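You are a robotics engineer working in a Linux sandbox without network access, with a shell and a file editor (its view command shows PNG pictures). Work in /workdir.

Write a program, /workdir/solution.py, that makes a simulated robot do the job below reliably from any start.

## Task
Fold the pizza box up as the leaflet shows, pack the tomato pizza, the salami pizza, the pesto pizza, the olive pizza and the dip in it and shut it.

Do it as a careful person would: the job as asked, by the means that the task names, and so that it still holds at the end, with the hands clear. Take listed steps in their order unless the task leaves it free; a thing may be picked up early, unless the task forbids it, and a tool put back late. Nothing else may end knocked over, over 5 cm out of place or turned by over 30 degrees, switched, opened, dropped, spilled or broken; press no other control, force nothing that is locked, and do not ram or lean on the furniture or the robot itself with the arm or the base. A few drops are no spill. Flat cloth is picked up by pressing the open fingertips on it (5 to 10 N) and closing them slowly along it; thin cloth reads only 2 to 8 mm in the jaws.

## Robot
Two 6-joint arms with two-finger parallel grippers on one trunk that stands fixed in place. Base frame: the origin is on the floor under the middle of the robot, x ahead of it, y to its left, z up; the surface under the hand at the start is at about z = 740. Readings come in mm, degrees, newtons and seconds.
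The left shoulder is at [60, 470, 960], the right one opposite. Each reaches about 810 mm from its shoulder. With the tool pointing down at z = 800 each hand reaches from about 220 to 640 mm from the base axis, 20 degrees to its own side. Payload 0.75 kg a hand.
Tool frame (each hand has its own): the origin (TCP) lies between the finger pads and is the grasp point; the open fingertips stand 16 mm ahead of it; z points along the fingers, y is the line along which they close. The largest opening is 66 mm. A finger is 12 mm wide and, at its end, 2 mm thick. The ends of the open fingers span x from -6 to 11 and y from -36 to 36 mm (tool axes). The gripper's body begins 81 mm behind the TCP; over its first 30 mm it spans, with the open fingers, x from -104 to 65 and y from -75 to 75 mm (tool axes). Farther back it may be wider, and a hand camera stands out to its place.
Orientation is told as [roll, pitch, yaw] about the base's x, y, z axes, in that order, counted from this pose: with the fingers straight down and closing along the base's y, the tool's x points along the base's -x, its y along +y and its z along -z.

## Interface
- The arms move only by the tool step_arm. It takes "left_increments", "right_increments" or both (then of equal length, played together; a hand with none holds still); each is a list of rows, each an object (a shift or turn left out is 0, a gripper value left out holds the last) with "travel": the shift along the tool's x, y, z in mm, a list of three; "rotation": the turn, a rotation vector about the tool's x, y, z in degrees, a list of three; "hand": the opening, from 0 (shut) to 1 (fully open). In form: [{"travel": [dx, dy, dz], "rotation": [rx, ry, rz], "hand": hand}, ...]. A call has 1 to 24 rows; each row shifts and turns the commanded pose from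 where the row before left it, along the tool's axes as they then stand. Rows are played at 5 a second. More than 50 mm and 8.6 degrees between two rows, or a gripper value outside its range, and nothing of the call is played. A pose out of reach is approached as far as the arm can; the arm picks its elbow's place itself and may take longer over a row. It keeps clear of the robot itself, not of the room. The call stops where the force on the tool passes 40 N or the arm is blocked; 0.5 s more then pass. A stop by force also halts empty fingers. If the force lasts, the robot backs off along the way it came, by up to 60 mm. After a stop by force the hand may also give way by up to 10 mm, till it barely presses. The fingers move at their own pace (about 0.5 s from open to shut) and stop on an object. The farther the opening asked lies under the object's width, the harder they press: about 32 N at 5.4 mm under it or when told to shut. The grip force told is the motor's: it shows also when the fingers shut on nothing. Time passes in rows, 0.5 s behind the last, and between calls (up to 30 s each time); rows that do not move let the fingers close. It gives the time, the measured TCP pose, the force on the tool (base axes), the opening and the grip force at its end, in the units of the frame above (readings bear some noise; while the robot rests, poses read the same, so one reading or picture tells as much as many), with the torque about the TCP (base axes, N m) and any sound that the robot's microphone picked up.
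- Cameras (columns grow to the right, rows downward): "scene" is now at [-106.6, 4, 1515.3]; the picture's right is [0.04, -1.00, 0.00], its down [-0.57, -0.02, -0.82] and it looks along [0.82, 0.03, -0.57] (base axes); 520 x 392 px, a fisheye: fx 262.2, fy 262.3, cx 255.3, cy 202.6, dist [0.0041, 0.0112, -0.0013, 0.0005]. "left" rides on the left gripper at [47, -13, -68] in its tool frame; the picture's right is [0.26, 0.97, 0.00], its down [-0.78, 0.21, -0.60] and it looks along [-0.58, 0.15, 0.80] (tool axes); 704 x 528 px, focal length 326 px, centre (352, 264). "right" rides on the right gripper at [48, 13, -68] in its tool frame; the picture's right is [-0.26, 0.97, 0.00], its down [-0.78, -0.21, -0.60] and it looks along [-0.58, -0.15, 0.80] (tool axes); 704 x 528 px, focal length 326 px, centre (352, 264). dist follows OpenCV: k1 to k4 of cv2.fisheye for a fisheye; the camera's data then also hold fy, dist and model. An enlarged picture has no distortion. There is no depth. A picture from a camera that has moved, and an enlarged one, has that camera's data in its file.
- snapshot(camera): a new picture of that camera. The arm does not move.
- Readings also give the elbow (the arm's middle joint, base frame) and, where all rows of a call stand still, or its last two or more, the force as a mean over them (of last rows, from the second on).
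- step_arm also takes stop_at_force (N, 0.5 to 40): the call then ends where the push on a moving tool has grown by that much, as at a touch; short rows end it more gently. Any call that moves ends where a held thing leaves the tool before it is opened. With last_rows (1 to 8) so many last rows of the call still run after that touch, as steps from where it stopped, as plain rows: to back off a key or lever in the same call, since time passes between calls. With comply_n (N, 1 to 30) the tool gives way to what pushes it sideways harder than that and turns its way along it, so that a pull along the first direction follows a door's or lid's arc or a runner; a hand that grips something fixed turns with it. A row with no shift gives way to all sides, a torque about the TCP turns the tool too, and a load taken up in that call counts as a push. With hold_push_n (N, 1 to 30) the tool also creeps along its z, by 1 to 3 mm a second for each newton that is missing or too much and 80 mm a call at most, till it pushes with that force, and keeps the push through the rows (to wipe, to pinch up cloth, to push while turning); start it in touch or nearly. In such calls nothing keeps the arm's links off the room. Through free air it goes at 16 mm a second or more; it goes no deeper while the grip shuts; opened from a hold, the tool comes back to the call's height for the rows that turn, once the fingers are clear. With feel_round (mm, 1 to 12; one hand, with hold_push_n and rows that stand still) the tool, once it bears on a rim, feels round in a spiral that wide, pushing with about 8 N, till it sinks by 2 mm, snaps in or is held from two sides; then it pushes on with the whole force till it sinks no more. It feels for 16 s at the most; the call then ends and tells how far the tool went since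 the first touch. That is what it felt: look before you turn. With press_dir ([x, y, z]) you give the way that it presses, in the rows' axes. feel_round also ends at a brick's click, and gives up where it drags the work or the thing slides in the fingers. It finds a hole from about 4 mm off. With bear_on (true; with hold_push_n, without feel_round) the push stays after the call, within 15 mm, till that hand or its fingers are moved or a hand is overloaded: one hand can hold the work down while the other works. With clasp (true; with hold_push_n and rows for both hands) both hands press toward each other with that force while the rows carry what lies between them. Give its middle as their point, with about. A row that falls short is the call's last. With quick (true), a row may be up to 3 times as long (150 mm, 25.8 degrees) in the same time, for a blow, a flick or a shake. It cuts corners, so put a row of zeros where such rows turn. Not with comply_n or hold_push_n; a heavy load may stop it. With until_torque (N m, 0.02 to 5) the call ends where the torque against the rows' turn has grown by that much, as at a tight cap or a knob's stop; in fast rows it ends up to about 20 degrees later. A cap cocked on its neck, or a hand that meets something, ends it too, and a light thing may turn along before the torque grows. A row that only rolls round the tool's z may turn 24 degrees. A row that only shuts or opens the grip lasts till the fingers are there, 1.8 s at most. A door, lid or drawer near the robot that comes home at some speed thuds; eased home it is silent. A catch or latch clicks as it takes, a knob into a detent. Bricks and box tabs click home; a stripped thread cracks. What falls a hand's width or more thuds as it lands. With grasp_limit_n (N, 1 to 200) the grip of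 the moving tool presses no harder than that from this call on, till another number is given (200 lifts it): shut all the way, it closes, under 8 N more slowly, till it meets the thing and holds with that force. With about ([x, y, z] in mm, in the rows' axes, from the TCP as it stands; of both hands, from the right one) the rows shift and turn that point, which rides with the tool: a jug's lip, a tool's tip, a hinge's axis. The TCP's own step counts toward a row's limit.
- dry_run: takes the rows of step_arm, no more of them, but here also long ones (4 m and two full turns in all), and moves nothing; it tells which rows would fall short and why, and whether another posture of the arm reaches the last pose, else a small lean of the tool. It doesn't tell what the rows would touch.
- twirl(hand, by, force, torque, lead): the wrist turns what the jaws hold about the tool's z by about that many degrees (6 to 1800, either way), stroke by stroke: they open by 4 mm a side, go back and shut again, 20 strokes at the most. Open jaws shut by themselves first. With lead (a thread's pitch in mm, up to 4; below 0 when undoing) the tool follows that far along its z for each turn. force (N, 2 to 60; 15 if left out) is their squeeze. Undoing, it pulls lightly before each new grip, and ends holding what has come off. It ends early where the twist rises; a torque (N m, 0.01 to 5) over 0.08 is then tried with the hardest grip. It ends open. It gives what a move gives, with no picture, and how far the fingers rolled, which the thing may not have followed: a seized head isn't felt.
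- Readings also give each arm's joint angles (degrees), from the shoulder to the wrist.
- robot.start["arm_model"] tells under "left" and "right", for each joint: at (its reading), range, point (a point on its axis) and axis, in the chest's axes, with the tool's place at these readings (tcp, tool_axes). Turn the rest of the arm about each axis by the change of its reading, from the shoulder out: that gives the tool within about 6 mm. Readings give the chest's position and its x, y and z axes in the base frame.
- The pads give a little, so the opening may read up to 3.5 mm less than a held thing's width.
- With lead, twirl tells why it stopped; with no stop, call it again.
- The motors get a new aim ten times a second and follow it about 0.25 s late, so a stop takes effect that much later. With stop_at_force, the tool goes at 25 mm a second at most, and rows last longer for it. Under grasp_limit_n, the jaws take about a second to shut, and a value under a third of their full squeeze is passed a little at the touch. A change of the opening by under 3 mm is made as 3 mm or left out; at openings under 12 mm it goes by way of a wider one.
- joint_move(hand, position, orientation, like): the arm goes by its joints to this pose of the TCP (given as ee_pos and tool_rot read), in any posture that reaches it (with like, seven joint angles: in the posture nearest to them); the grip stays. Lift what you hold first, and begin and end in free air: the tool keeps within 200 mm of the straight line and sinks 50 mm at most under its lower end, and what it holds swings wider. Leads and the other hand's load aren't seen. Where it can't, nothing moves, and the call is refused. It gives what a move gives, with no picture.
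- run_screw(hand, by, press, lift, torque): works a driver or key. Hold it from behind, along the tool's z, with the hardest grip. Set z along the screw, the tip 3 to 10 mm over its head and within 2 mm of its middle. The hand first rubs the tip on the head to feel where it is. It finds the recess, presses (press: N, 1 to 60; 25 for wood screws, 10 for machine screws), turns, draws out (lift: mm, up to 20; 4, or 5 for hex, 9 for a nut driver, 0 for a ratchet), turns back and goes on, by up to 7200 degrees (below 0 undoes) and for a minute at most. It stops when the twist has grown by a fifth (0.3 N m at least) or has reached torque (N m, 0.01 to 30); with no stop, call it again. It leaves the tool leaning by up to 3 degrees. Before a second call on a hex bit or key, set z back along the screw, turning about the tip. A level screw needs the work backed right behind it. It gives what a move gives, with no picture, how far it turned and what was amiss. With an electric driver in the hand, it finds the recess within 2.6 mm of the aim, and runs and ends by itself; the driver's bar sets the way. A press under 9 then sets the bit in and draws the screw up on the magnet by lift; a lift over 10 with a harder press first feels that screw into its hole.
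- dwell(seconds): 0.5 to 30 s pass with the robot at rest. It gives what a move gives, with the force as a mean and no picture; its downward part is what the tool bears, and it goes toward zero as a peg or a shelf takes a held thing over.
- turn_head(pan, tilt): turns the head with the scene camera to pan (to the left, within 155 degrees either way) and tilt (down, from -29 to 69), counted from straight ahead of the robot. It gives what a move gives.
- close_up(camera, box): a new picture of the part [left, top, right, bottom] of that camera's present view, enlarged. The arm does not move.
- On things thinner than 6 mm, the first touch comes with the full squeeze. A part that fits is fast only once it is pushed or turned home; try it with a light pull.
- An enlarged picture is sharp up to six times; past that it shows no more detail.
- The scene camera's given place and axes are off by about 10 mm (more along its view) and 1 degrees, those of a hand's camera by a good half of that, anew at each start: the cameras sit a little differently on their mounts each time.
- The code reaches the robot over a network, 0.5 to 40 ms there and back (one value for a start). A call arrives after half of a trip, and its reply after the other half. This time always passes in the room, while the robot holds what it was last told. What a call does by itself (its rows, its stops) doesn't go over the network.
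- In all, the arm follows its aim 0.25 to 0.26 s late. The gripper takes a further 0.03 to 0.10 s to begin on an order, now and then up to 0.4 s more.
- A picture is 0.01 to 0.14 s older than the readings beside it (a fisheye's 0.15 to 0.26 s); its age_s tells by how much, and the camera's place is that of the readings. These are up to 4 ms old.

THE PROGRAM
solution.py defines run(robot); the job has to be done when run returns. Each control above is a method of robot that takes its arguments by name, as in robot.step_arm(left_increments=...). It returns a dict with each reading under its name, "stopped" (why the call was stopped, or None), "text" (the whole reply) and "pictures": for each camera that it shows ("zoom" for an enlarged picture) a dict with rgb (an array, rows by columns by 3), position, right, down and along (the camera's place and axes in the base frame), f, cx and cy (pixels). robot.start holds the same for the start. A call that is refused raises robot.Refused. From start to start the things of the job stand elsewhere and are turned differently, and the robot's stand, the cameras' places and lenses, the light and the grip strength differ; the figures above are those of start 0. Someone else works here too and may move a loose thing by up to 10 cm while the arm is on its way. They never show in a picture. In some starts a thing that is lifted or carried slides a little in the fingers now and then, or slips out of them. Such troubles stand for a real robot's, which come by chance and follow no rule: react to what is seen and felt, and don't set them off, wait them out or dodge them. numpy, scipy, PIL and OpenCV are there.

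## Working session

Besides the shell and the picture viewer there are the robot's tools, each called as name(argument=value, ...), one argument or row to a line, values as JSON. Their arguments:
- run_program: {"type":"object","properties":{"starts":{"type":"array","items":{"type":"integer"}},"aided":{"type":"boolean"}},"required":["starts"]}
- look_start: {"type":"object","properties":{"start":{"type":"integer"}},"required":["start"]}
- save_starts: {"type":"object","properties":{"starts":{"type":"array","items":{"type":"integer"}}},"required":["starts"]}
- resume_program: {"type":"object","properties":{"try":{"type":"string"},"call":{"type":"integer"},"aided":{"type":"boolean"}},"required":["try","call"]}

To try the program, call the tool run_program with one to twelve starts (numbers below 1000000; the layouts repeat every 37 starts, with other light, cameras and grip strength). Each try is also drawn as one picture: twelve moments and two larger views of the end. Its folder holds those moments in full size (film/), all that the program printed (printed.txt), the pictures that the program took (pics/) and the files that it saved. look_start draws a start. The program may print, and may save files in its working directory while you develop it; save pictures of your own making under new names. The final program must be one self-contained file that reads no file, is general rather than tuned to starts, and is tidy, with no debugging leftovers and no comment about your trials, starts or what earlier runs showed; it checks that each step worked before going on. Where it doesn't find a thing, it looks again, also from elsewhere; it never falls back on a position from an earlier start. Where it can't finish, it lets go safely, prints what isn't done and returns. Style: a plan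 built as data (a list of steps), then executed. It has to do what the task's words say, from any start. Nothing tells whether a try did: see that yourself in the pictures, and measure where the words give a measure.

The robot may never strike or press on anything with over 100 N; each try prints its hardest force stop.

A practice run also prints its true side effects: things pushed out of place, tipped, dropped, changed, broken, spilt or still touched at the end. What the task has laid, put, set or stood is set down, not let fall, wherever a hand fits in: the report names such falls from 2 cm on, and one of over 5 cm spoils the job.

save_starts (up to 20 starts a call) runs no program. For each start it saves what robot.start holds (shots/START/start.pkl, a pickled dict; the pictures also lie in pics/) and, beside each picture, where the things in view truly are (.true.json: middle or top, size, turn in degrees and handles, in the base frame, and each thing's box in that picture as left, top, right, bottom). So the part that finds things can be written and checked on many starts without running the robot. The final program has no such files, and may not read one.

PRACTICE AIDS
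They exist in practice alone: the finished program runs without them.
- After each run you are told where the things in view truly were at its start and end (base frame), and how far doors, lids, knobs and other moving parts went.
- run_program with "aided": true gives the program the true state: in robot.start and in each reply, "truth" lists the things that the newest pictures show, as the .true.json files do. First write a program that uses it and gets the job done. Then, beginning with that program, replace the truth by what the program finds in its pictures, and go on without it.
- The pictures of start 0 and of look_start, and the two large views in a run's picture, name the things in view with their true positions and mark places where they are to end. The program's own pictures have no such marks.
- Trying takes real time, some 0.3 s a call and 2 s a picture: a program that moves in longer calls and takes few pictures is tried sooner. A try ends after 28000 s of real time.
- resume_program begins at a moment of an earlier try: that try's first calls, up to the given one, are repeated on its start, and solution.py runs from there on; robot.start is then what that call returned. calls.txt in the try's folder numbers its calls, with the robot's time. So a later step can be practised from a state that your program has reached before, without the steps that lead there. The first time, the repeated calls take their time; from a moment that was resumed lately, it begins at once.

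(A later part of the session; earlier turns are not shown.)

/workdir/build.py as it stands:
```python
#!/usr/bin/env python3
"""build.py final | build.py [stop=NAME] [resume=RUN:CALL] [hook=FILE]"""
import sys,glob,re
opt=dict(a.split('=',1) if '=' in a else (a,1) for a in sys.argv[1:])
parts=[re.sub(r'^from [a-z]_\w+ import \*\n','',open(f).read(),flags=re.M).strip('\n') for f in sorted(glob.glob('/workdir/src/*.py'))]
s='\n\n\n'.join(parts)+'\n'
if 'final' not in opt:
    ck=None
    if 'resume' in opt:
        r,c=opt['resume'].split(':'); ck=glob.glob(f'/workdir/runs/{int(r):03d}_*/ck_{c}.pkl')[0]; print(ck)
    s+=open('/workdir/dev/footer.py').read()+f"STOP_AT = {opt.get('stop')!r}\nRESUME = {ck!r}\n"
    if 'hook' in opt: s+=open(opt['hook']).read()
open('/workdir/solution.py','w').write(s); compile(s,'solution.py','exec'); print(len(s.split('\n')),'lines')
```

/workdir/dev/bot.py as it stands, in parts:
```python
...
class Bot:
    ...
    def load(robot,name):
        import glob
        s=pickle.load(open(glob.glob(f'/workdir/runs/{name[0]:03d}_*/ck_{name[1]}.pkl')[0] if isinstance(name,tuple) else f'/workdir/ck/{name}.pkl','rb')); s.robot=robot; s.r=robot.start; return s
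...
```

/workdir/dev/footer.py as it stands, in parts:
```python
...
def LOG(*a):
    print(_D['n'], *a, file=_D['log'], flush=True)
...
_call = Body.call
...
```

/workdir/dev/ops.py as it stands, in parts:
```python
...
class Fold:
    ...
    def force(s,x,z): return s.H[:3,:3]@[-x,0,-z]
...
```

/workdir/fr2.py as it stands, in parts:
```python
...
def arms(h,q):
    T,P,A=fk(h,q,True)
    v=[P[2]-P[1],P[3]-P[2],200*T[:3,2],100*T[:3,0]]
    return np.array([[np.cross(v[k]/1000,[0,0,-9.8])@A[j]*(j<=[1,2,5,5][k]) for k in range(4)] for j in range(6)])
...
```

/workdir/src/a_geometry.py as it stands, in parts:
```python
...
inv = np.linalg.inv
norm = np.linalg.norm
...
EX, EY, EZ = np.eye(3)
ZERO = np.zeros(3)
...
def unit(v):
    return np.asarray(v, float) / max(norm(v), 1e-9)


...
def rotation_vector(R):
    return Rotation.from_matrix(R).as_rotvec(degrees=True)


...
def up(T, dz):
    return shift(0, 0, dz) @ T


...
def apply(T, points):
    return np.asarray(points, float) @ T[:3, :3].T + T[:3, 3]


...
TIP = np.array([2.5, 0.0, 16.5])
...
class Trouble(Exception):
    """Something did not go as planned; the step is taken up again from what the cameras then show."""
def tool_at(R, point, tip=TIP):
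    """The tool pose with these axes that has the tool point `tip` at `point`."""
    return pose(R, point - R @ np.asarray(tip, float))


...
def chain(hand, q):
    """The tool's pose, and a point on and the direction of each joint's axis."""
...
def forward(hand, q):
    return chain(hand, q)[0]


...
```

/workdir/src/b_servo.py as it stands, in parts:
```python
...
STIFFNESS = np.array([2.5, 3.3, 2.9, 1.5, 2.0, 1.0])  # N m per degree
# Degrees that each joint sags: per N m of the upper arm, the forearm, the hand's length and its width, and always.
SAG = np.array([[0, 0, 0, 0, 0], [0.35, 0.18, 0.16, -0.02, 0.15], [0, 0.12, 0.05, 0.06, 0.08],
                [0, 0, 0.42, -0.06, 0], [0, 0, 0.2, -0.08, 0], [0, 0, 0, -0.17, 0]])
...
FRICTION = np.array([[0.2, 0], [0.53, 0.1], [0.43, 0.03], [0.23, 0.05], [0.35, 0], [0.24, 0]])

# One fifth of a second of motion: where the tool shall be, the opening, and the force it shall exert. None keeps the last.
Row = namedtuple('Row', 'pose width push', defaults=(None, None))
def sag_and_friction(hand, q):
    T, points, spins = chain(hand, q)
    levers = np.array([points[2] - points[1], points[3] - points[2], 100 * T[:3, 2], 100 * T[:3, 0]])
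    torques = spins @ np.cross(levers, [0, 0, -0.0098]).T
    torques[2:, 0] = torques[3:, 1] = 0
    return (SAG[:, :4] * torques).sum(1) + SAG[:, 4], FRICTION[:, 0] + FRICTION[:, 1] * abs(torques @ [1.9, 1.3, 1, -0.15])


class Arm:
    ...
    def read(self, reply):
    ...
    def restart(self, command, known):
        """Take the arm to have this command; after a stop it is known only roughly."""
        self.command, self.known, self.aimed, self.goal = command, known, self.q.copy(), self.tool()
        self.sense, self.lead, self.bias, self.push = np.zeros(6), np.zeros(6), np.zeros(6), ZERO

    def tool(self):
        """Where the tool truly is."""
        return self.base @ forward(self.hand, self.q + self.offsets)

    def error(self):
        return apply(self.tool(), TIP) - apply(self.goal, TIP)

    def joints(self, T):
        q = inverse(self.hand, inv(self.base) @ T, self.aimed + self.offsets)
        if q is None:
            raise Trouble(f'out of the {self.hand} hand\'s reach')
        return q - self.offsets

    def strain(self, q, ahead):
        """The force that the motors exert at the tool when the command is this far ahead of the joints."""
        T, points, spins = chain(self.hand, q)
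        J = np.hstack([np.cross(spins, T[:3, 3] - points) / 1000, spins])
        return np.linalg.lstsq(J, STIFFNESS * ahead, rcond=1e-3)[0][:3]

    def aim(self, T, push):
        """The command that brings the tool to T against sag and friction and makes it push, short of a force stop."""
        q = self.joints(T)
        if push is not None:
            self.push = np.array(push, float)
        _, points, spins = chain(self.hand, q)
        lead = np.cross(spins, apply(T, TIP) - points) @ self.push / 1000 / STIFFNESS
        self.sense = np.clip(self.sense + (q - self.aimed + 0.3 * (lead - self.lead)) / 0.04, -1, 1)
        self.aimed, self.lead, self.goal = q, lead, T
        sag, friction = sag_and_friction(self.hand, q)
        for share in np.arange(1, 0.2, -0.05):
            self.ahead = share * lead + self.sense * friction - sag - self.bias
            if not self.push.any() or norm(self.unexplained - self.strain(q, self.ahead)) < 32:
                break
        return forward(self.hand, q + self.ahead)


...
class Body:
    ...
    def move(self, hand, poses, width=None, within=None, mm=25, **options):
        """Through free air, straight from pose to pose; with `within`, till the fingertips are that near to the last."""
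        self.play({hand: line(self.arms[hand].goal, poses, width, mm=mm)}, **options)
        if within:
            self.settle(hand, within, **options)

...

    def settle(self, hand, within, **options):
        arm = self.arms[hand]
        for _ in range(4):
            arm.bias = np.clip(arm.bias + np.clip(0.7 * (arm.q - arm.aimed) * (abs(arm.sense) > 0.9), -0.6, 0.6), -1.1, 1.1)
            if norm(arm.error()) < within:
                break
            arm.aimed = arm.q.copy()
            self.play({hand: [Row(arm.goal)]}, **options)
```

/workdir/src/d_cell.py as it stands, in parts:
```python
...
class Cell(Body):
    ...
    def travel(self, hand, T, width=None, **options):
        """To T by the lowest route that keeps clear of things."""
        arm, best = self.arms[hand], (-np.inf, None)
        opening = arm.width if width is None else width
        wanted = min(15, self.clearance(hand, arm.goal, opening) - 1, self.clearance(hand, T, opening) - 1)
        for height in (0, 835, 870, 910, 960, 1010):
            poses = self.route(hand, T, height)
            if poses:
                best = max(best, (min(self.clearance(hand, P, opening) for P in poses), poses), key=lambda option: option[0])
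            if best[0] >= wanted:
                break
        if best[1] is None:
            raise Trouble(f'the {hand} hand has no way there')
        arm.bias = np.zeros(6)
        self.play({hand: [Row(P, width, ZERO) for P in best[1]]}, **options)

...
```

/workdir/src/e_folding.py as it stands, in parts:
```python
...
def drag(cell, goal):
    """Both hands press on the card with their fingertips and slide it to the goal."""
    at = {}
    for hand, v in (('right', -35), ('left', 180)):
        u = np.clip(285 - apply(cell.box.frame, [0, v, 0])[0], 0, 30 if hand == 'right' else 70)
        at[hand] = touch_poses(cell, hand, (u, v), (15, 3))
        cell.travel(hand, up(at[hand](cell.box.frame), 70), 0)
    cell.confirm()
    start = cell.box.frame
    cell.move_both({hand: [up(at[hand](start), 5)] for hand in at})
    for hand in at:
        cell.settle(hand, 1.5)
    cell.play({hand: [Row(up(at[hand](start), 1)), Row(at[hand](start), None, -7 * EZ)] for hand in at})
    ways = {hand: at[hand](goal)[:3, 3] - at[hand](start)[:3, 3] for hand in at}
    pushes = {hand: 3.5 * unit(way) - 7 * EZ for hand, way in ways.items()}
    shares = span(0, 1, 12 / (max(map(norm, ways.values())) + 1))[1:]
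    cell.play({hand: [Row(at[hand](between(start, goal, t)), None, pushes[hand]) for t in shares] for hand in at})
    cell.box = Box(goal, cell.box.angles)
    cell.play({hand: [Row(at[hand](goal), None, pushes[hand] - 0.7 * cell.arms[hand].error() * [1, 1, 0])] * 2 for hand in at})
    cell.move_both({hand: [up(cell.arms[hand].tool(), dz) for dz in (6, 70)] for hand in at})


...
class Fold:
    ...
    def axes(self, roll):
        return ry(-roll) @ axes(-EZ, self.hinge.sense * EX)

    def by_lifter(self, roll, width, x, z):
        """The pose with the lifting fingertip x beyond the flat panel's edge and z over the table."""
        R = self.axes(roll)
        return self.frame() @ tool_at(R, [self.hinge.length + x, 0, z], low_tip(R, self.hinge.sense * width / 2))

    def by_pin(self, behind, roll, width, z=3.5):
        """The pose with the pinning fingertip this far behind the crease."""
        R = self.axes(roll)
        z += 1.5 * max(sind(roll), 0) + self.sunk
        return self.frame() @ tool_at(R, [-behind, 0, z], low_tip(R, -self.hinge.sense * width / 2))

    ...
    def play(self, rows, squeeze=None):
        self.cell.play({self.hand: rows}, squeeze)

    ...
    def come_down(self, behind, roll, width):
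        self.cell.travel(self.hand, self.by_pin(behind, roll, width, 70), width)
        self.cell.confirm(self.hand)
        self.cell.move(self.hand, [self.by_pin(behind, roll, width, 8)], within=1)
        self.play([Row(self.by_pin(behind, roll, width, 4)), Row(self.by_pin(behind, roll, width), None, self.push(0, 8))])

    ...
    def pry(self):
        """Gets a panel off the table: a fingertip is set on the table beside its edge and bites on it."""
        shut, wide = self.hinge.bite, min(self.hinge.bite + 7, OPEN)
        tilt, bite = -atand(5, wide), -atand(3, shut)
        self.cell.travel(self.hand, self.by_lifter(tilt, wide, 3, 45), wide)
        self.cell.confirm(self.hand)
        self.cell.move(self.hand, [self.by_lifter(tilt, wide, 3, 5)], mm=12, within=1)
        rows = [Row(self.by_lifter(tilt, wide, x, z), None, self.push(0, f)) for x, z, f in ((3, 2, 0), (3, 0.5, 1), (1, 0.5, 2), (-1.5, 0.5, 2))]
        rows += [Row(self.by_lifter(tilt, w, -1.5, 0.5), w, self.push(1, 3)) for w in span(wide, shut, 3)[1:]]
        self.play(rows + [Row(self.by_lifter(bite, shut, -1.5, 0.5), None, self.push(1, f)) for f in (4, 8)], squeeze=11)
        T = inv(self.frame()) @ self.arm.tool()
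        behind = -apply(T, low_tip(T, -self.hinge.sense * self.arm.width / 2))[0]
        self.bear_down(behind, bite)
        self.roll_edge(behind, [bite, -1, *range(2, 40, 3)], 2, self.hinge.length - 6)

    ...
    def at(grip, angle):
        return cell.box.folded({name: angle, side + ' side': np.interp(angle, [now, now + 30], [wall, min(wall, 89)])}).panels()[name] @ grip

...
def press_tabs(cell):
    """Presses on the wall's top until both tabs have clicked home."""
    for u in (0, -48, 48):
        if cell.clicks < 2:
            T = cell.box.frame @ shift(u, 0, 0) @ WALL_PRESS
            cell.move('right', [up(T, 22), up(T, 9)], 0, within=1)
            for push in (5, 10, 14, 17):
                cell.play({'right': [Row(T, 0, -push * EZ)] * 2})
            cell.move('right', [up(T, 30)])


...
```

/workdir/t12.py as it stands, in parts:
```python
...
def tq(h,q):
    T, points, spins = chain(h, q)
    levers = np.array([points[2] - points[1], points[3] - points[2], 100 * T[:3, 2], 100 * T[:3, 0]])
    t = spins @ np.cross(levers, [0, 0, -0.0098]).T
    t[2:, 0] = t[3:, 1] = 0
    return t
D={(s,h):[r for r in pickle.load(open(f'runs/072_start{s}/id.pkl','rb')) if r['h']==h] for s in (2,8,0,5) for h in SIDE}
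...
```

```bash
cd /workdir; grep -h "bite\|bear\| roll " runs/05[0-9]_*/printed.txt runs/06[0-8]_*/printed.txt | cut -c1-260 | awk '!s[$0]++' | head -24; grep -A14 "pry r:e" runs/071_start8/log.txt | grep "bear\|roll_edge" | cut -c1-130 | head -16
```

```text
273 bite A [-10.8  -4.5   7.7] F [ 1.1 -1.3  2.5] w 61.8 g 0.1 lfe=-14 rfe=89 rbe=51 box[319.0, -47.0, 742.0]4 t0
276 roll w57 g2 F6,15 0|w57 g2 F6,15 0
286 bite A [-12.1  -2.9   7.4] F [-0.1  0.   2.8] w 63.1 g 0.1 lfe=-14 rfe=89 rbe=51 box[319.0, -46.0, 742.0]4 t0
290 roll w57 g2 F6,15 0|w50 g0 F9,17 0
300 bite A [-10.6  -4.9   7.1] F [-0.1 -0.5  3.6] w 61.6 g 0.0 lfe=-14 rfe=89 rbe=51 box[318.0, -43.0, 742.0]4 t0
304 roll w55 g2 F8,17 0|w48 g0 F8,17 -0
314 bite A [-12.2  -2.9   7.3] F [ 0.1 -0.3  3.1] w 62.9 g 0.0 lfe=-14 rfe=89 rbe=51 box[319.0, -40.0, 742.0]4 t0
317 roll w56 g0 F3,10 -0|w56 g0 F3,10 -0
327 bite A [-12.4  -2.9   7.8] F [ 1.1 -0.5  0.9] w 61.9 g 0.0 lfe=-14 rfe=89 rbe=51 box[319.0, -38.0, 742.0]4 t0
330 roll w55 g1 F4,12 0|w55 g1 F4,12 0
340 bite A [-12.6  -4.    8.6] F [-0.4  0.4  1.1] w 63.1 g 0.2 lfe=-14 rfe=89 rbe=51 box[318.0, -34.0, 742.0]4 t0
343 roll w56 g1 F6,15 0|w56 g1 F6,15 0
353 bite A [-11.8  -3.1   7.6] F [-0.2  0.   2.8] w 62.9 g 0.0 lfe=-14 rfe=89 rbe=51 box[318.0, -32.0, 742.0]4 t0
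356 roll w56 g0 F2,6 0|w56 g0 F2,6 0
303 bite A [-8.1 -0.7  3.5] F [-1.3  2.7 13.2] w 62.9 g 0.0 lfe=89 rfe=89 box[331.0, -44.0, 742.0]0 t0
306 roll w58 g1 F3,21 0|w58 g1 F3,21 0
313 bite A [-7.5 -1.   3.3] F [ 0.6  2.  13. ] w 61.8 g 0.0 lfe=89 wt=1 iw=1 rfe=89 rs=88 box[331.0, -39.0, 742.0]0 t0
316 roll w56 g0 F2,20 1|w56 g0 F2,20 1
322 bite A [-7.3 -1.2  3.6] F [ 0.3  1.7 13.7] w 61.5 g 0.0 lfe=89 rfe=89 rs=88 box[331.0, -33.0, 742.0]0 t0
332 roll w56 g6 F3,19 1|w56 g9 F7,23 8|w55 g9 F8,23 16|w53 g10 F9,23 29|w51 g10 F10,22 32
426 bite A [-8.   0.5  3.2] F [ 2.7  2.3 20.4] w 50.4 g 0.0 fw=90 wt=80 lbe=89 iw=100 box[367.0, -46.0, 742.0]0 t0
436 roll w49 g10 F4,20 3|w48 g9 F6,21 17|w47 g9 F6,22 32|w44 g9 F8,21 44|w44 g8 F8,24 47
454 roll w44 g9 F4,20 33|w40 g9 F7,23 58|w36 g9 F9,22 78|w36 g9 F9,22 78
423 bite A [-7.  -0.9  3.4] F [-0.   1.8 13.7] w 50.4 g 0.6 fw=89 wt=90 lbe=89 iw=89 box[366.0, -46.0, 742.0]0 t0
147 bear_down r:e[ 0.3  0.5 -0. ] F[ 4.  2. 33.] w58.4 g0.0  
148 roll_edge r:e[-0.5  0.4  0.4] F[4. 4. 3.] w52.7 g2.5 fs=2 box355,-53,741,-10,0 
149 roll_edge r:e[-0.3 -1.6 -0.6] F[ 9.  5. 17.] w44.3 g0.0 fs=0 box351,-53,742,-10,0 
150 roll_edge r:e[-0.7 -2.5 -0.7] F[ 9.  5. 15.] w38.6 g0.0 box350,-53,742,-10,0 
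185 bear_down r:e[ 0.4  0.9 -0.2] F[10.  6. 33.] w58.4 g0.0 box355,-55,741,-7,0 
186 roll_edge r:e[-0.1  0.4  0.5] F[2. 2. 2.] w52.1 g1.9 fs=2 box353,-55,741,-7,0 
187 roll_edge r:e[-1.9 -1.9 -0.6] F[ 9.  6. 16.] w43.9 g0.2 fs=0 box347,-56,742,-8,0 
202 bear_down r:e[ 0.1 -0.4  0. ] F[ 5.  2. 36.] w60.3 g0.0 box342,-54,741,-9,0 
203 roll_edge r:e[-0.6 -0.5  0.8] F[-1.  0. -0.] w54.8 g0.1 fs=1 box339,-54,742,-9,0 
204 roll_edge r:e[-1.8 -2.2 -1. ] F[ 9.  5. 15.] w46.0 g0.1 box335,-54,742,-9,0 
205 roll_edge r:e[-1.  -2.8 -0.6] F[ 9.  5. 16.] w40.1 g0.0 box334,-54,742,-9,0 
222 bear_down r:e[ 0.3  1.3 -0. ] F[ 8.  4. 34.] w57.8 g0.1  
223 roll_edge r:e[-0.3  0.6  0.2] F[5. 4. 3.] w52.1 g1.8 fs=2 box327,-50,741,-11,0 
224 roll_edge r:e[-1.2 -1.8 -0.6] F[ 9.  5. 17.] w44.1 g0.1 fs=0 box322,-51,742,-11,0 
225 roll_edge r:e[-1.2 -2.3 -0.8] F[ 9.  5. 15.] w38.2 g0.0 box321,-51,742,-11,0 
262 bear_down r:e[-0.   0.3 -0.3] F[ 8.  5. 36.] w60.5 g0.0 box334,-54,741,-6,0 
```

```bash
cd /workdir; cat > t14.py <<'EOF'
from t12 import *
np.set_printoptions(precision=3,suppress=True,linewidth=200)
for j in range(6):
    X=[];Y=[];K=[];G=[]
    for i,((s,h),R) in enumerate(D.items()):
        for r in R:
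            if abs(r['sense'][j])>0.99:
                t=tq(h,r['q'])[j]; load=abs(t@[1.9,1.3,1,-0.15]); sn=r['sense'][j]; k=r['kind']
                X.append([*-t,-1,sn,sn*load,sn*(k=='travel'),sn*(k=='small')]); Y.append((r['aimed']+r['ahead']-r['q'])[j]); K.append(r['kind']); G.append(i)
    X,Y,K,G=map(np.array,(X,Y,K,G)); p0=np.r_[SAG[j],FRICTION[j],0,0]; lam=np.diag([4,4,4,4,4,0.3,6.,1,1])
    p=np.linalg.lstsq(np.vstack([X,lam]),np.r_[Y,lam@p0],rcond=None)[0]; res=Y-X@p
    print(j+1,p,'rms',[res[K==k].std().round(2) for k in('travel','slow','small')],'mean load',abs(X[:,6]).mean().round(2))
EOF
python3 t14.py
```

```text
1 [0.    0.    0.    0.    0.033 0.081 0.    0.069 0.075] rms [np.float64(0.11), np.float64(0.09), np.float64(0.11)] mean load 0.0
2 [ 0.336  0.223  0.253 -0.033  0.101  0.436  0.107 -0.114 -0.033] rms [np.float64(0.24), np.float64(0.18), np.float64(0.2)] mean load 7.53
3 [ 0.     0.076 -0.055  0.023  0.137  0.387 -0.014  0.082  0.07 ] rms [np.float64(0.36), np.float64(0.3), np.float64(0.33)] mean load 3.42
4 [ 0.     0.     0.452 -0.022 -0.05   0.072  0.069  0.051  0.052] rms [np.float64(0.15), np.float64(0.21), np.float64(0.2)] mean load 0.26
5 [ 0.     0.     0.297 -0.032  0.01   0.209  0.02   0.022 -0.018] rms [np.float64(0.25), np.float64(0.26), np.float64(0.25)] mean load 0.22
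6 [ 0.     0.     0.    -0.129  0.045  0.12  -0.003  0.078 -0.007] rms [np.float64(0.2), np.float64(0.25), np.float64(0.25)] mean load 0.04
```

```bash
cd /workdir; python3 - <<'EOF'
s=open('src/b_servo.py').read()
a=s.index("SAG = np.array"); b=s.index("# One fifth of a second")
s=s[:a]+'''SAG = np.array([[0, 0, 0, 0, 0], [0.336, 0.223, 0.253, -0.033, 0.1], [0, 0.076, -0.05, 0.02, 0.14],
                [0, 0, 0.45, -0.02, -0.03], [0, 0, 0.3, -0.03, 0], [0, 0, 0, -0.13, 0.03]])
# Degrees that friction holds each joint back: always, and per N m of load.
FRICTION = np.array([[0.11, 0], [0.4, 0.107], [0.37, 0], [0.12, 0], [0.21, 0], [0.12, 0]])

'''+s[b:]
s=s.replace("self.sense, self.lead, self.bias, self.push = np.zeros(6), np.zeros(6), np.zeros(6), ZERO","self.sense, self.lead, self.push = np.zeros(6), np.zeros(6), ZERO")
s=s.replace('''        for share in np.arange(1, 0.2, -0.05):
            self.ahead = share * lead + self.sense * friction - sag - self.bias
''','''        # A firm push must not count on the help of friction, which is gone as soon as the joints stand.
        size = max(norm(self.push), 1)
        most = 1 + np.clip((size - 4) / 6, 0, 1) * max(-self.strain(q, self.sense * friction) @ self.push, 0) / size ** 2
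        for share in most * np.arange(1, 0.2, -0.05):
            self.ahead = share * lead + self.sense * friction - sag
''')
a=s.index("    def settle(self")
s=s[:a]+'''    def settle(self, hand, within, **options):
        """Nudges the joints that are off and lets the others rest."""
        arm = self.arms[hand]
        for _ in range(3):
            if norm(arm.error()) > within:
                arm.sense = np.clip((arm.aimed - arm.q) / 0.25, -1, 1)
                self.play({hand: [Row(arm.goal)]}, **options)
'''
open('src/b_servo.py','w').write(s)
s=open('src/d_cell.py').read()
s=s.replace("        arm.bias = np.zeros(6)\n","")
open('src/d_cell.py','w').write(s)
s=open('src/e_folding.py').read()
s=s.replace("Row(at[hand](start), None, -7 * EZ)","Row(at[hand](start), None, -10 * EZ)").replace("3.5 * unit(way) - 7 * EZ","4 * unit(way) - 10 * EZ")
s=s.replace("self.by_lifter(tilt, wide, 3, 45)","self.by_lifter(tilt, wide, 4, 45)").replace("self.by_lifter(tilt, wide, 3, 5)], mm=12, within=1)","self.by_lifter(tilt, wide, 4, 6)], mm=12, within=1.5)").replace("((3, 2, 0), (3, 0.5, 1), (1, 0.5, 2)","((4, 2, 0), (4, 0.5, 1), (1.5, 0.5, 2)")
s=s.replace("self.by_pin(behind, roll, width, 8)], within=1)","self.by_pin(behind, roll, width, 9)], within=1.5)").replace("up(T, 9)], 0, within=1)","up(T, 9)], 0, within=1.5)")
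open('src/e_folding.py','w').write(s)
EOF
cat > lg.sh <<'EOF'
#!/bin/bash
# lg.sh RUN START [pattern] : the log without travel lines
f=$(ls -d /workdir/runs/$(printf %03d $1)_start$2*/ | head -1)log.txt
if [ -z "$3" ]; then grep -v "^[0-9]* \(travel\|withdraw\|settle\|turn_head\)" $f | cut -c1-${W:-140}; else grep "$3" $f | cut -c1-${W:-140}; fi
EOF
chmod +x lg.sh; ./build.py stop="fold in the far front" resume=71:68; ls runs/071_start*/ck_68.pkl
```

```text
/workdir/runs/071_start8/ck_68.pkl
1739 lines
runs/071_start2/ck_68.pkl
runs/071_start8/ck_68.pkl
```

```bash
cd /workdir; sed -i "s|r,c=opt\['resume'\].split(':'); ck=glob.glob(f'/workdir/runs/{int(r):03d}_\*/ck_{c}.pkl')\[0\]|r,st,c=opt['resume'].split(':'); ck=glob.glob(f'/workdir/runs/{int(r):03d}_start{st}/ck_{c}.pkl')[0]|; s/RUN:CALL/RUN:START:CALL/" build.py; ./build.py stop="fold in the far front"
```

```text
1739 lines
```

run_program(
  starts=[2,5],
  aided=true,
)

```text
start 2: the program ran to its end; ended at 591 s after 417 calls; force stops 0; side effects: none; picture: runs/074_start2/film.png
truly, at the start (base frame, mm): pizza box middle [271.0, 4.0, 741.0], turned 1.0 degrees; tomato pizza middle [528.0, 186.0, 759.0], turned -87.0 degrees; pizza box inside top [271.0, 5.0, 743.0], turned 1.0 degrees; salami pizza middle [528.0, 88.0, 759.0], turned -92.0 degrees; pesto pizza middle [527.0, -10.0, 759.0], turned -88.0 degrees; olive pizza middle [527.0, -108.0, 759.0], turned -93.0 degrees; dip middle [527.0, -199.0, 763.0], turned -90.0 degrees; pizza box wall top middle [273.0, -141.0, 741.0], turned to -0.0 degrees (shut 90.0, open 0.0); pizza box front wall middle [273.0, -113.0, 741.0], turned to -0.0 degrees (shut 90.0, open 0.0); pizza box right front ear middle [384.0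, -112.0, 741.0], turned to -0.0 degrees (shut 90.0, open 0.0); pizza box inner wall middle [274.0, -169.0, 741.0], turned to 0.0 degrees (shut 90.0, open 0.0); pizza box right side middle [382.0, 6.0, 741.0], turned to 0.0 degrees (shut 90.0, open 0.0); pizza box back wall middle [268.0, 120.0, 741.0], turned to -0.0 degrees (shut 90.0, open 0.0); pizza box right back ear middle [380.0, 122.0, 741.0], turned to 0.0 degrees (shut 90.0, open 0.0); pizza box right lid wing middle [368.0, 237.0, 741.0], turned to 0.0 degrees (shut 90.0, open 0.0); pizza box lid middle [266.0, 232.0, 741.0], turned to 0.0 degrees (shut 90.0, open 0.0)
truly, at the end (base frame, mm): pizza box middle [342.0, -35.0, 742.0], turned 2.0 degrees; tomato pizza middle [531.0, 186.0, 759.0], turned -88.0 degrees; pizza box inside top [342.0, -33.0, 743.0], turned 2.0 degrees; salami pizza middle [530.0, 88.0, 759.0], turned -93.0 degrees; pesto pizza middle [529.0, -10.0, 759.0], turned -89.0 degrees; olive pizza middle [528.0, -108.0, 759.0], turned -94.0 degrees; dip middle [527.0, -199.0, 763.0], turned -91.0 degrees; battery barrel middle [298.0, -397.0, 783.0], turned -90.0 degrees; microphone handle middle [418.0, -407.0, 792.0], turned -90.0 degrees; pizza box inner wall middle [349.0, -208.0, 742.0], turned to -0.0 degrees (shut 90.0, open 0.0); cell holder middle [298.0, -437.0, 753.0], turned -90.0 degrees; pizza box wall top middle [348.0, -180.0, 742.0], turned to -0.0 degrees (shut 90.0, open 0.0); pizza box left front ear middle [243.0, -149.0, 768.0], turned to -41.5 degrees (shut 90.0, open 0.0); pizza box front wall middle [347.0, -152.0, 742.0], turned to 0.4 degrees (shut 90.0, open 0.0); pizza box right front ear middle [450.0, -143.0, 767.0], turned to -36.8 degrees (shut 90.0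, open 0.0); pizza box lid flap middle [330.0, 300.0, 742.0], turned to 0.2 degrees (shut 90.0, open 0.0)
truly, parts that move: pizza box wall top turns from 90 (shut) to 0 (open) degrees: -0 at the start, -0.1 to -0 on the way, -0 at the end; pizza box front wall turns from 90 (shut) to 0 (open) degrees: -0 at the start, -0 to 0.8 on the way, 0.4 at the end; pizza box right front ear turns from 90 (shut) to 0 (open) degrees: -0 at the start, -68.5 to 0.1 on the way, -36.8 at the end; pizza box inner wall turns from 90 (shut) to 0 (open) degrees: 0 at the start, -0.1 to 0 on the way, -0 at the end; pizza box right side turns from 90 (shut) to 0 (open) degrees: 0 at the start, 0 to 157.8 on the way, 92.6 at the end; pizza box back wall turns from 90 (shut) to 0 (open) degrees: -0 at the start, -0.2 to 0.2 on the way, -0.2 at the end; pizza box right back ear turns from 90 (shut) to 0 (open) degrees: 0 at the start, -68.5 to 0.1 on the way, -36.8 at the end; pizza box right lid wing turns from 90 (shut) to 0 (open) degrees: 0 at the start, 0 to 0.2 on the way, 0.1 at the end
raise the far side: out of reach
fold in the far front ear: stop here
calls 417 first not done: fold in the far front ear

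start 5: the program ran to its end; ended at 373 s after 287 calls; force stops 0; side effects: none; picture: runs/074_start5/film.png
truly, at the start (base frame, mm): pizza box middle [291.0, -103.0, 741.0], turned -3.0 degrees; tomato pizza middle [563.0, 164.0, 759.0], turned -88.0 degrees; pizza box inside top [291.0, -102.0, 743.0], turned -3.0 degrees; salami pizza middle [560.0, 66.0, 759.0], turned -93.0 degrees; pesto pizza middle [558.0, -32.0, 759.0], turned -89.0 degrees; olive pizza middle [556.0, -130.0, 759.0], turned -94.0 degrees; dip middle [553.0, -221.0, 763.0], turned -91.0 degrees; pizza box lid middle [304.0, 124.0, 741.0], turned to 0.0 degrees (shut 90.0, open 0.0); pizza box right lid wing middle [405.0, 122.0, 741.0], turned to 0.0 degrees (shut 90.0, open 0.0); pizza box back wall middle [298.0, 13.0, 741.0], turned to -0.0 degrees (shut 90.0, open 0.0); pizza box right back ear middle [409.0, 6.0, 741.0], turned to 0.0 degrees (shut 90.0, open 0.0); pizza box front wall middle [284.0, -220.0, 741.0], turned to -0.0 degrees (shut 90.0, open 0.0); pizza box lid flap middle [310.0, 231.0, 741.0], turned to 0.0 degrees (shut 90.0, open 0.0); pizza box right side middle [403.0, -110.0, 741.0], turned to 0.0 degrees (shut 90.0, open 0.0); pizza box wall top middle [283.0, -248.0, 741.0], turned to -0.0 degrees (shut 90.0, open 0.0); pizza box right front ear middle [396.0, -227.0, 741.0], turned to -0.0 degrees (shut 90.0, open 0.0)
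truly, at the end (base frame, mm): pizza box middle [312.0, -52.0, 742.0], turned -11.0 degrees; tomato pizza middle [563.0, 164.0, 759.0], turned -88.0 degrees; pizza box inside top [313.0, -50.0, 743.0], turned -11.0 degrees; salami pizza middle [560.0, 66.0, 759.0], turned -93.0 degrees; pesto pizza middle [558.0, -32.0, 759.0], turned -89.0 degrees; olive pizza middle [556.0, -130.0, 759.0], turned -94.0 degrees; dip middle [553.0, -221.0, 763.0], turned -91.0 degrees; pizza box inner wall middle [281.0, -222.0, 742.0], turned to 0.0 degrees (shut 90.0, open 0.0); pizza box wall top middle [286.0, -194.0, 742.0], turned to -0.0 degrees (shut 90.0, open 0.0); pizza box right front ear middle [401.0, -187.0, 742.0], turned to 0.1 degrees (shut 90.0, open 0.0); pizza box front wall middle [291.0, -166.0, 742.0], turned to 0.0 degrees (shut 90.0, open 0.0); battery barrel middle [298.0, -497.0, 783.0], turned -90.0 degrees; microphone handle middle [418.0, -507.0, 792.0], turned -90.0 degrees; pizza box lid flap middle [374.0, 278.0, 742.0], turned to 0.2 degrees (shut 90.0, open 0.0); pizza box left front ear middle [181.0, -147.0, 742.0], turned to 0.0 degrees (shut 90.0, open 0.0); cell holder middle [298.0, -537.0, 753.0], turned -90.0 degrees
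truly, parts that move: pizza box lid turns from 90 (shut) to 0 (open) degrees: 0 at the start, 0 to 0 on the way, 0 at the end; pizza box right lid wing turns from 90 (shut) to 0 (open) degrees: 0 at the start, 0 to 0.1 on the way, 0.1 at the end; pizza box back wall turns from 90 (shut) to 0 (open) degrees: -0 at the start, -0 to -0 on the way, 0 at the end; pizza box right back ear turns from 90 (shut) to 0 (open) degrees: 0 at the start, 0 to 0.1 on the way, 0.1 at the end; pizza box front wall turns from 90 (shut) to 0 (open) degrees: -0 at the start, -0 to 0.1 on the way, 0 at the end; pizza box lid flap turns from 90 (shut) to 0 (open) degrees: 0 at the start, 0 to 0.2 on the way, 0.2 at the end; pizza box right side turns from 90 (shut) to 0 (open) degrees: 0 at the start, 0 to 7.2 on the way, 1.1 at the end; pizza box wall top turns from 90 (shut) to 0 (open) degrees: -0 at the start, -0 to -0 on the way, -0 at the end
calls 287 first not done: raise the far side
```

```bash
cd /workdir; ./lg.sh 74 2 RESULT; ./lg.sh 74 5 RESULT; ./lg.sh 74 5 | sed -n '5,50p'
```

```text
68 ==== RESULT 0 find the blank and learn ok t124
103 ==== RESULT 68 raise the far side fs=1(0)  t177
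122 ==== RESULT 103 raise the far side fs=1(0)  t204
141 ==== RESULT 122 raise the far side fs=1(0)  t231
163 ==== RESULT 141 raise the far side fs=18(19)  t274
185 ==== RESULT 163 raise the far side fs=36(37)  t316
206 ==== RESULT 185 raise the far side fs=46(46)  t354
227 ==== RESULT 206 raise the far side fs=56(57) ok t385
281 ==== RESULT 227 raise the near side ns=21(22)  t483
304 ==== RESULT 281 raise the near side ns=38(41)  t522
340 ==== RESULT 304 raise the near side ns=47(48)  t580
359 ==== RESULT 340 raise the near side ns=72(72) ok t617
399 ==== RESULT 359 square the far side fs=93(93) ffe=-37(-37) fbe=-37(-37) ok t690
417 ==== RESULT 399 square the near side ns=94(94) nfe=-43(-42) nbe=-42(-42) ok t732
67 ==== RESULT 0 find the blank and learn ok t120
104 ==== RESULT 67 raise the far side fs=1(0)  t176
123 ==== RESULT 104 raise the far side fs=1(0)  t202
145 ==== RESULT 123 raise the far side fs=1(0)  t230
161 ==== RESULT 145 raise the far side fs=2(1)  t255
179 ==== RESULT 161 raise the far side fs=1(0)  t283
214 ==== RESULT 179 raise the far side fs=1(0)  t340
231 ==== RESULT 214 raise the far side fs=1(0)  t365
270 ==== RESULT 231 raise the far side fs=1(0)  t418
287 ==== RESULT 270 raise the far side fs=2(1)  t442
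70 LOOK [ 290.5 -103.5  740. ] -3.8 d[-0.5 -0.5] -0.8 m150/0 rms0.25
71 drag l:e[-1.7  0.3  1.6] F[ 1. -1.  2.] w0.0 g24.4 r:e[-0.7  1.5  0.7] F[1. 1. 1.] w0.0 g24.4  
75 drag l:e[-1.3  0.8 -0.1] F[ 1. -1. 20.] w0.0 g24.4 r:e[-1.2  0.4 -0.5] F[ 2.  3. 19.] w0.0 g24.2  
76 drag l:e[-2.   2.1 -0.2] F[-9.  4. 18.] w0.0 g24.1 r:e[-4.4 -4.2 -0.7] F[ -9. -10.  20.] w0.0 g24.6 box344,-61,741,-2,0 
77 drag l:e[4.2 4.7 0.3] F[-2.  2.  2.] w0.0 g24.5 r:e[9.2 1.9 4.7] F[-2. -2.  0.] w0.0 g24.1 box348,-59,741,-2,0 
78 drag l:e[-1.  -0.1  3.7] F[ 0.  1. -2.] w0.0 g24.2 r:e[-0.9 -1.4  1. ] F[-2. -1. -2.] w0.0 g24.4 box348,-59,742,-2,0 
85 LOOK [348.4 -59.2 740. ] -2.8 d[ 0.4 -0.2] -0.8 m1119/0 rms0.38
88 LOOK [348.9 -59.3 740. ] -2.7 d[ 0.9 -0.3] -0.7 m511/0 rms0.40
89 pry r:e[-1.2 -1.1  0.5] F[1. 0. 2.] w65.8 g0.2  
93 pry r:e[-0.8 -0.4 -1. ] F[ 1. -2. 20.] w58.5 g0.0 box346,-58,742,-2,0 
94 bear_down r:e[-0.3 -0.3 -0.1] F[10.  5. 31.] w58.5 g0.1 box346,-58,741,-2,0 
95 roll_edge r:e[ 0.5 -0.9  0.6] F[5. 3. 5.] w53.0 g5.1 fs=2 box345,-58,741,-3,0 
96 roll_edge r:e[-3.2 -3.  -1.2] F[12.  8. 23.] w44.2 g0.1 fs=0 box339,-59,742,-3,0 
97 roll_edge r:e[-4.2 -3.3 -1. ] F[11.  8. 22.] w34.8 g0.0 box338,-59,742,-3,0 
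98 let_go r:e[-3.   1.1  0.5] F[2. 2. 4.] w65.8 g0.1 box337,-58,741,-3,0 
99 let_go r:e[-0.2 -0.   1.8] F[ 3.  3. -2.] w66.0 g0.1 box337,-58,742,-3,0 
104 LOOK [336.6 -58.4 740. ] -3.6 d[-0.4 -0.4] -0.6 m1113/0 rms0.40 fs=0.9(0)
104 ==== RESULT 67 raise the far side fs=1(0)  t176
104 ==== ATTEMPT raise the far side box337,-58,742,-3,0
107 LOOK [336.7 -58.5 740. ] -3.6 d[-0.3 -0.5] -0.6 m497/0 rms0.42
108 pry r:e[-3.4 -1.  -2.1] F[-1. -1.  0.] w66.0 g0.1  
112 pry r:e[-2.7  1.4 -0.9] F[ 3.  4. 17.] w60.1 g0.0 box333,-57,742,-4,0 
113 bear_down r:e[-0.4  1.3  0. ] F[13. 11. 32.] w60.1 g0.1 box333,-57,741,-4,0 
114 roll_edge r:e[-1.6 -0.9 -0. ] F[5. 3. 4.] w54.1 g4.2 fs=2 box329,-58,741,-4,0 
115 roll_edge r:e[-2.6 -2.9 -0.3] F[11.  7. 22.] w50.7 g9.5 fs=7 box325,-59,741,-5,0 
116 roll_edge r:e[-6.4 -3.6 -1.4] F[ 6.  5. 26.] w42.1 g0.1 fs=0 box323,-59,741,-5,0 
117 let_go r:e[-4.6 -0.2  0.1] F[2. 4. 2.] w65.5 g0.0 box322,-58,741,-5,0 
118 let_go r:e[-2.8  0.3  1.8] F[ 3.  4. -1.] w65.5 g0.1 box322,-58,742,-5,0 
123 LOOK [322.4 -58.2 740. ] -5.6 d[ 0.4 -0.2] -0.6 m1077/0 rms0.35 fs=0.9(0)
123 ==== RESULT 104 raise the far side fs=1(0)  t202
123 ==== ATTEMPT raise the far side box322,-58,742,-5,0
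126 LOOK [322.5 -58.4 740. ] -5.6 d[ 0.5 -0.4] -0.6 m474/0 rms0.35
127 pry r:e[-3.2 -0.2 -1. ] F[1. 2. 1.] w65.5 g0.1  
131 pry r:e[-2.4 -1.  -0.8] F[ 5.  4. 17.] w58.8 g0.1 box319,-57,741,-6,0 
132 bear_down r:e[-0.4 -1.  -0. ] F[ 7.  4. 31.] w58.8 g0.0  
133 roll_edge r:e[-2.8 -3.7  0.2] F[4. 3. 3.] w52.5 g4.0 fs=2 box314,-58,741,-6,0 
134 roll_edge r:e[-1.8 -4.4 -0.7] F[11.  5. 24.] w48.1 g10.3 fs=6 box311,-57,741,-7,0 
135 roll_edge r:e[-3.1 -5.3 -0.7] F[ 1. -1.  5.] w41.9 g0.1 fs=0 box310,-57,741,-7,0 stopped in row 2 (right hand): the held thing left the 
136 roll_edge r:e[-3.7 -0.1  0.3] F[-3. -3.  0.] w42.1 g0.0 box310,-57,742,-7,0 
137 let_go r:e[ 3.6  6.2 10.7] F[ 2.  5. -1.] w66.0 g0.0 box309,-57,742,-7,0 
138 let_go r:e[ 3.3  3.6 11.5] F[ 3.  3. -1.] w66.0 g0.1  
145 LOOK [308.8 -57.  740. ] -7.8 d[-0.2  0. ] -0.8 m980/0 rms0.37 fs=0.9(0)
145 ==== RESULT 123 raise the far side fs=1(0)  t230
145 ==== ATTEMPT raise the far side box309,-57,742,-7,0
148 LOOK [309.1 -57.1 740. ] -7.8 d[ 0.1 -0.1] -0.8 m446/0 rms0.32
149 pry r:e[-0.2 -1.  -0.3] F[-1. -1.  1.] w66.0 g0.1  
```

```bash
cd /workdir; cat > hook_id.py <<'EOF'
def HOOK(cell):
    h='right'; a=cell.arms[h]; np.set_printoptions(precision=2,suppress=True,linewidth=220)
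    T=tool_at(axes(-EZ,-EX),apply(cell.box.frame,[70,-30,3]))
    cell.travel(h,up(T,60),0); cell.move(h,[up(T,2)],mm=12); q0=a.q.copy(); sag,fr=sag_and_friction(h,q0); LOG('sag',sag,'fr',fr,'q',q0)
    _,P,A=chain(h,q0); lead=np.cross(A,apply(T,TIP)-P)@[0,0,-1]/1000/STIFFNESS; qd=a.joints(T); LOG('lead/N',lead*10)
    def raw(qs,tag):
        rows=[]
        for q in qs:
            B=forward(h,q); s=inv(a.command)@B; a.command=B; rows.append({'travel':s[:3,3].tolist(),'rotation':rotation_vector(s[:3,:3]).tolist()})
        r=_call(cell,'step_arm',right_increments=rows); LOG(tag,'F',a.force.round(),'pred',-a.strain(a.q,qs[-1]+sag-a.q).round(),'tip',(apply(a.tool(),TIP)-apply(T,TIP)).round(1),'c-q',(qs[-1]+sag-a.q)[[1,2,4]],r['stopped'] or '')
    for f in (8,11,14,17,20,23,26,29,26,23,20,17,14,11,8,5,2,-1,-4,-7,-10,-13,-10,-4,2,8,14,20): raw([qd-sag+f*lead],f'{f}')
    r=_call(cell,'dwell',seconds=5); LOG('dwell',a.force)
    raise Trouble('done')
EOF
./build.py hook=hook_id.py resume=74:5:104
```

```text
/workdir/runs/074_start5/ck_104.pkl
1752 lines
```

resume_program(
  try="074_start5",
  call=104,
  aided=true,
)

```text
start 5: the program ran to its end; ended at 194 s after 31 calls; force stops 0; side effects: supper box is still touched; picture: runs/075_start5/film.png
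truly, at the start (base frame, mm): pizza box middle [291.0, -103.0, 741.0], turned -3.0 degrees; tomato pizza middle [563.0, 164.0, 759.0], turned -88.0 degrees; pizza box inside top [291.0, -102.0, 743.0], turned -3.0 degrees; salami pizza middle [560.0, 66.0, 759.0], turned -93.0 degrees; pesto pizza middle [558.0, -32.0, 759.0], turned -89.0 degrees; olive pizza middle [556.0, -130.0, 759.0], turned -94.0 degrees; dip middle [553.0, -221.0, 763.0], turned -91.0 degrees; pizza box lid middle [304.0, 124.0, 741.0], turned to 0.0 degrees (shut 90.0, open 0.0); pizza box right lid wing middle [405.0, 122.0, 741.0], turned to 0.0 degrees (shut 90.0, open 0.0); pizza box back wall middle [298.0, 13.0, 741.0], turned to -0.0 degrees (shut 90.0, open 0.0); pizza box right back ear middle [409.0, 6.0, 741.0], turned to 0.0 degrees (shut 90.0, open 0.0); pizza box front wall middle [284.0, -220.0, 741.0], turned to -0.0 degrees (shut 90.0, open 0.0); pizza box lid flap middle [310.0, 231.0, 741.0], turned to 0.0 degrees (shut 90.0, open 0.0); pizza box right side middle [403.0, -110.0, 741.0], turned to 0.0 degrees (shut 90.0, open 0.0); pizza box wall top middle [283.0, -248.0, 741.0], turned to -0.0 degrees (shut 90.0, open 0.0); pizza box right front ear middle [396.0, -227.0, 741.0], turned to -0.0 degrees (shut 90.0, open 0.0)
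truly, at the end (base frame, mm): pizza box middle [336.0, -59.0, 741.0], turned -3.0 degrees; tomato pizza middle [563.0, 164.0, 759.0], turned -88.0 degrees; pizza box inside top [336.0, -57.0, 743.0], turned -3.0 degrees; salami pizza middle [560.0, 66.0, 759.0], turned -93.0 degrees; pesto pizza middle [558.0, -32.0, 759.0], turned -89.0 degrees; pizza box right side middle [447.0, -65.0, 742.0], turned to 0.3 degrees (shut 90.0, open 0.0); pizza box right front ear middle [441.0, -182.0, 742.0], turned to -0.0 degrees (shut 90.0, open 0.0); pizza box front wall middle [330.0, -175.0, 742.0], turned to 0.1 degrees (shut 90.0, open 0.0); pizza box wall top middle [328.0, -204.0, 742.0], turned to 0.0 degrees (shut 90.0, open 0.0); pizza box right back ear middle [454.0, 51.0, 742.0], turned to 0.0 degrees (shut 90.0, open 0.0); pizza box back wall middle [342.0, 58.0, 741.0], turned to 0.0 degrees (shut 90.0, open 0.0); pizza box inner wall middle [327.0, -232.0, 742.0], turned to 0.0 degrees (shut 90.0, open 0.0); serving board middle [566.0, -26.0, 745.0], turned -91.0 degrees; pizza box left side middle [224.0, -53.0, 742.0], turned to 0.0 degrees (shut 90.0, open 0.0); pizza box left front ear middle [218.0, -170.0, 742.0], turned to -0.0 degrees (shut 90.0, open 0.0); pizza box left back ear middle [231.0, 63.0, 742.0], turned to 0.0 degrees (shut 90.0, open 0.0)
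truly, parts that move: pizza box lid turns from 90 (shut) to 0 (open) degrees: 0 at the start, 0 to 0 on the way, 0 at the end; pizza box right lid wing turns from 90 (shut) to 0 (open) degrees: 0 at the start, 0 to 0.1 on the way, 0.1 at the end; pizza box back wall turns from 90 (shut) to 0 (open) degrees: -0 at the start, -0 to -0 on the way, 0 at the end; pizza box right back ear turns from 90 (shut) to 0 (open) degrees: 0 at the start, 0 to 0 on the way, 0 at the end; pizza box front wall turns from 90 (shut) to 0 (open) degrees: -0 at the start, -0 to 0.1 on the way, 0.1 at the end; pizza box lid flap turns from 90 (shut) to 0 (open) degrees: 0 at the start, 0 to 0.2 on the way, 0.2 at the end; pizza box right side turns from 90 (shut) to 0 (open) degrees: 0 at the start, 0 to 2.1 on the way, 0.3 at the end; pizza box wall top turns from 90 (shut) to 0 (open) degrees: -0 at the start, -0 to -0 on the way, 0 at the end
raise the far side: done
calls 106 first not done: raise the far side
```

```bash
cd /workdir; cut -c1-150 runs/075_start5/log.txt
```

```text
105 travel r:e[-3.34 -2.59  0.31] F[-3. -4. -1.] w0.0 g22.0  
106 HOOK r:e[-2.13 -0.31 -1.42] F[0. 0. 2.] w0.0 g22.1  
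106 sag [ 0.    1.53  0.31 -0.03  0.03  0.03] fr [0.11 1.27 0.37 0.12 0.21 0.12] q [ 49.14  45.98  77.01  -1.29  55.1  -44.23]
106 lead/N [0.   1.55 0.87 0.08 0.01 0.  ]
106 8 F [1. 1. 9.] pred [-12. -12.   8.] tip [-2.5 -0.3 -0.3] c-q [1.54 0.03 0.38] 
106 11 F [ 2.  3. 14.] pred [-14. -14.  11.] tip [-2.4 -0.4 -0.3] c-q [2.04 0.2  0.5 ] 
106 14 F [ 0.  2. 15.] pred [-12. -12.  14.] tip [-2.5 -0.3 -0.4] c-q [2.45 0.55 0.4 ] 
106 17 F [ 3.  4. 17.] pred [-12. -12.  17.] tip [-2.6 -0.2 -0.4] c-q [2.92 0.82 0.4 ] 
106 20 F [ 3.  4. 22.] pred [-13. -15.  20.] tip [-2.5 -0.2 -0.4] c-q [3.42 0.99 0.52] 
106 23 F [ 4.  4. 20.] pred [-14. -15.  23.] tip [-2.6 -0.2 -0.4] c-q [3.9  1.23 0.53] 
106 26 F [ 5.  7. 26.] pred [-14. -15.  26.] tip [-2.7 -0.2 -0.5] c-q [4.36 1.47 0.56] 
106 29 F [ 5.  6. 30.] pred [-14. -15.  29.] tip [-2.7 -0.2 -0.5] c-q [4.83 1.73 0.56] 
106 26 F [ 3.  6. 31.] pred [-14. -15.  26.] tip [-2.7 -0.2 -0.5] c-q [4.37 1.47 0.56] 
106 23 F [ 4.  7. 26.] pred [-14. -16.  23.] tip [-2.7 -0.3 -0.5] c-q [3.91 1.18 0.57] 
106 20 F [ 2.  5. 22.] pred [-14. -16.  20.] tip [-2.6 -0.3 -0.4] c-q [3.45 0.94 0.55] 
106 17 F [ 1.  3. 19.] pred [-13. -14.  17.] tip [-2.6 -0.4 -0.4] c-q [2.96 0.74 0.44] 
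106 14 F [ 3.  5. 17.] pred [-16. -18.  14.] tip [-2.6 -0.4 -0.3] c-q [2.59 0.3  0.66] 
106 11 F [ 0.  3. 11.] pred [-17. -18.  11.] tip [-2.6 -0.5 -0.3] c-q [2.12 0.04 0.66] 
106 8 F [-1. -0.  7.] pred [-16. -19.   9.] tip [-3.  -1.3 -0.3] c-q [ 1.69 -0.27  0.47] 
106 5 F [-2. -0.  2.] pred [-14. -17.   6.] tip [-3.  -1.3 -0.3] c-q [ 1.18 -0.45  0.35] 
106 2 F [-3. -3.  0.] pred [-13. -15.   3.] tip [-2.5 -1.   0.2] c-q [ 0.72 -0.6   0.31] 
106 -1 F [-2. -3. -0.] pred [-12. -14.   0.] tip [-2.  -0.8  0.6] c-q [ 0.26 -0.78  0.29] 
106 -4 F [-1. -2. -1.] pred [-10. -11.  -2.] tip [-1.  -0.2  1.4] c-q [-0.21 -0.85  0.25] 
106 -7 F [-2. -1. -2.] pred [-6. -7. -5.] tip [0.3 1.2 3. ] c-q [-0.64 -0.81  0.19] 
106 -10 F [ 0. -1. -1.] pred [-1. -1. -8.] tip [2.  3.  4.4] c-q [-1.16 -0.65  0.18] 
106 -13 F [ 0.  0. -1.] pred [ 4.  6. -8.] tip [ 4.6  6.3 10.4] c-q [-1.25 -0.34 -0.07] 
106 -10 F [ 0.  1. -0.] pred [ 1.  1. -4.] tip [ 5.3  6.7 11.5] c-q [-0.61 -0.2   0.16] 
106 -4 F [ 1.  2. -1.] pred [-4. -4.  0.] tip [ 4.5  6.2 10.2] c-q [0.34 0.02 0.44] 
106 2 F [0. 1. 2.] pred [-7. -8.  7.] tip [2.1 4.3 8.4] c-q [1.24 0.21 0.25] 
106 8 F [1. 0. 6.] pred [-13. -14.   9.] tip [-2.8 -0.7 -0.4] c-q [ 1.56 -0.04  0.36] 
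106 14 F [ 0.  0. 13.] pred [-13. -14.  15.] tip [-2.8 -0.7 -0.4] c-q [2.49 0.48 0.37] 
106 20 F [ 3.  4. 23.] pred [-12. -14.  21.] tip [-2.8 -0.6 -0.5] c-q [3.41 1.01 0.38] 
106 dwell [ 3.6  4.5 23.2]
106 END box337,-58,742,-3,0
```

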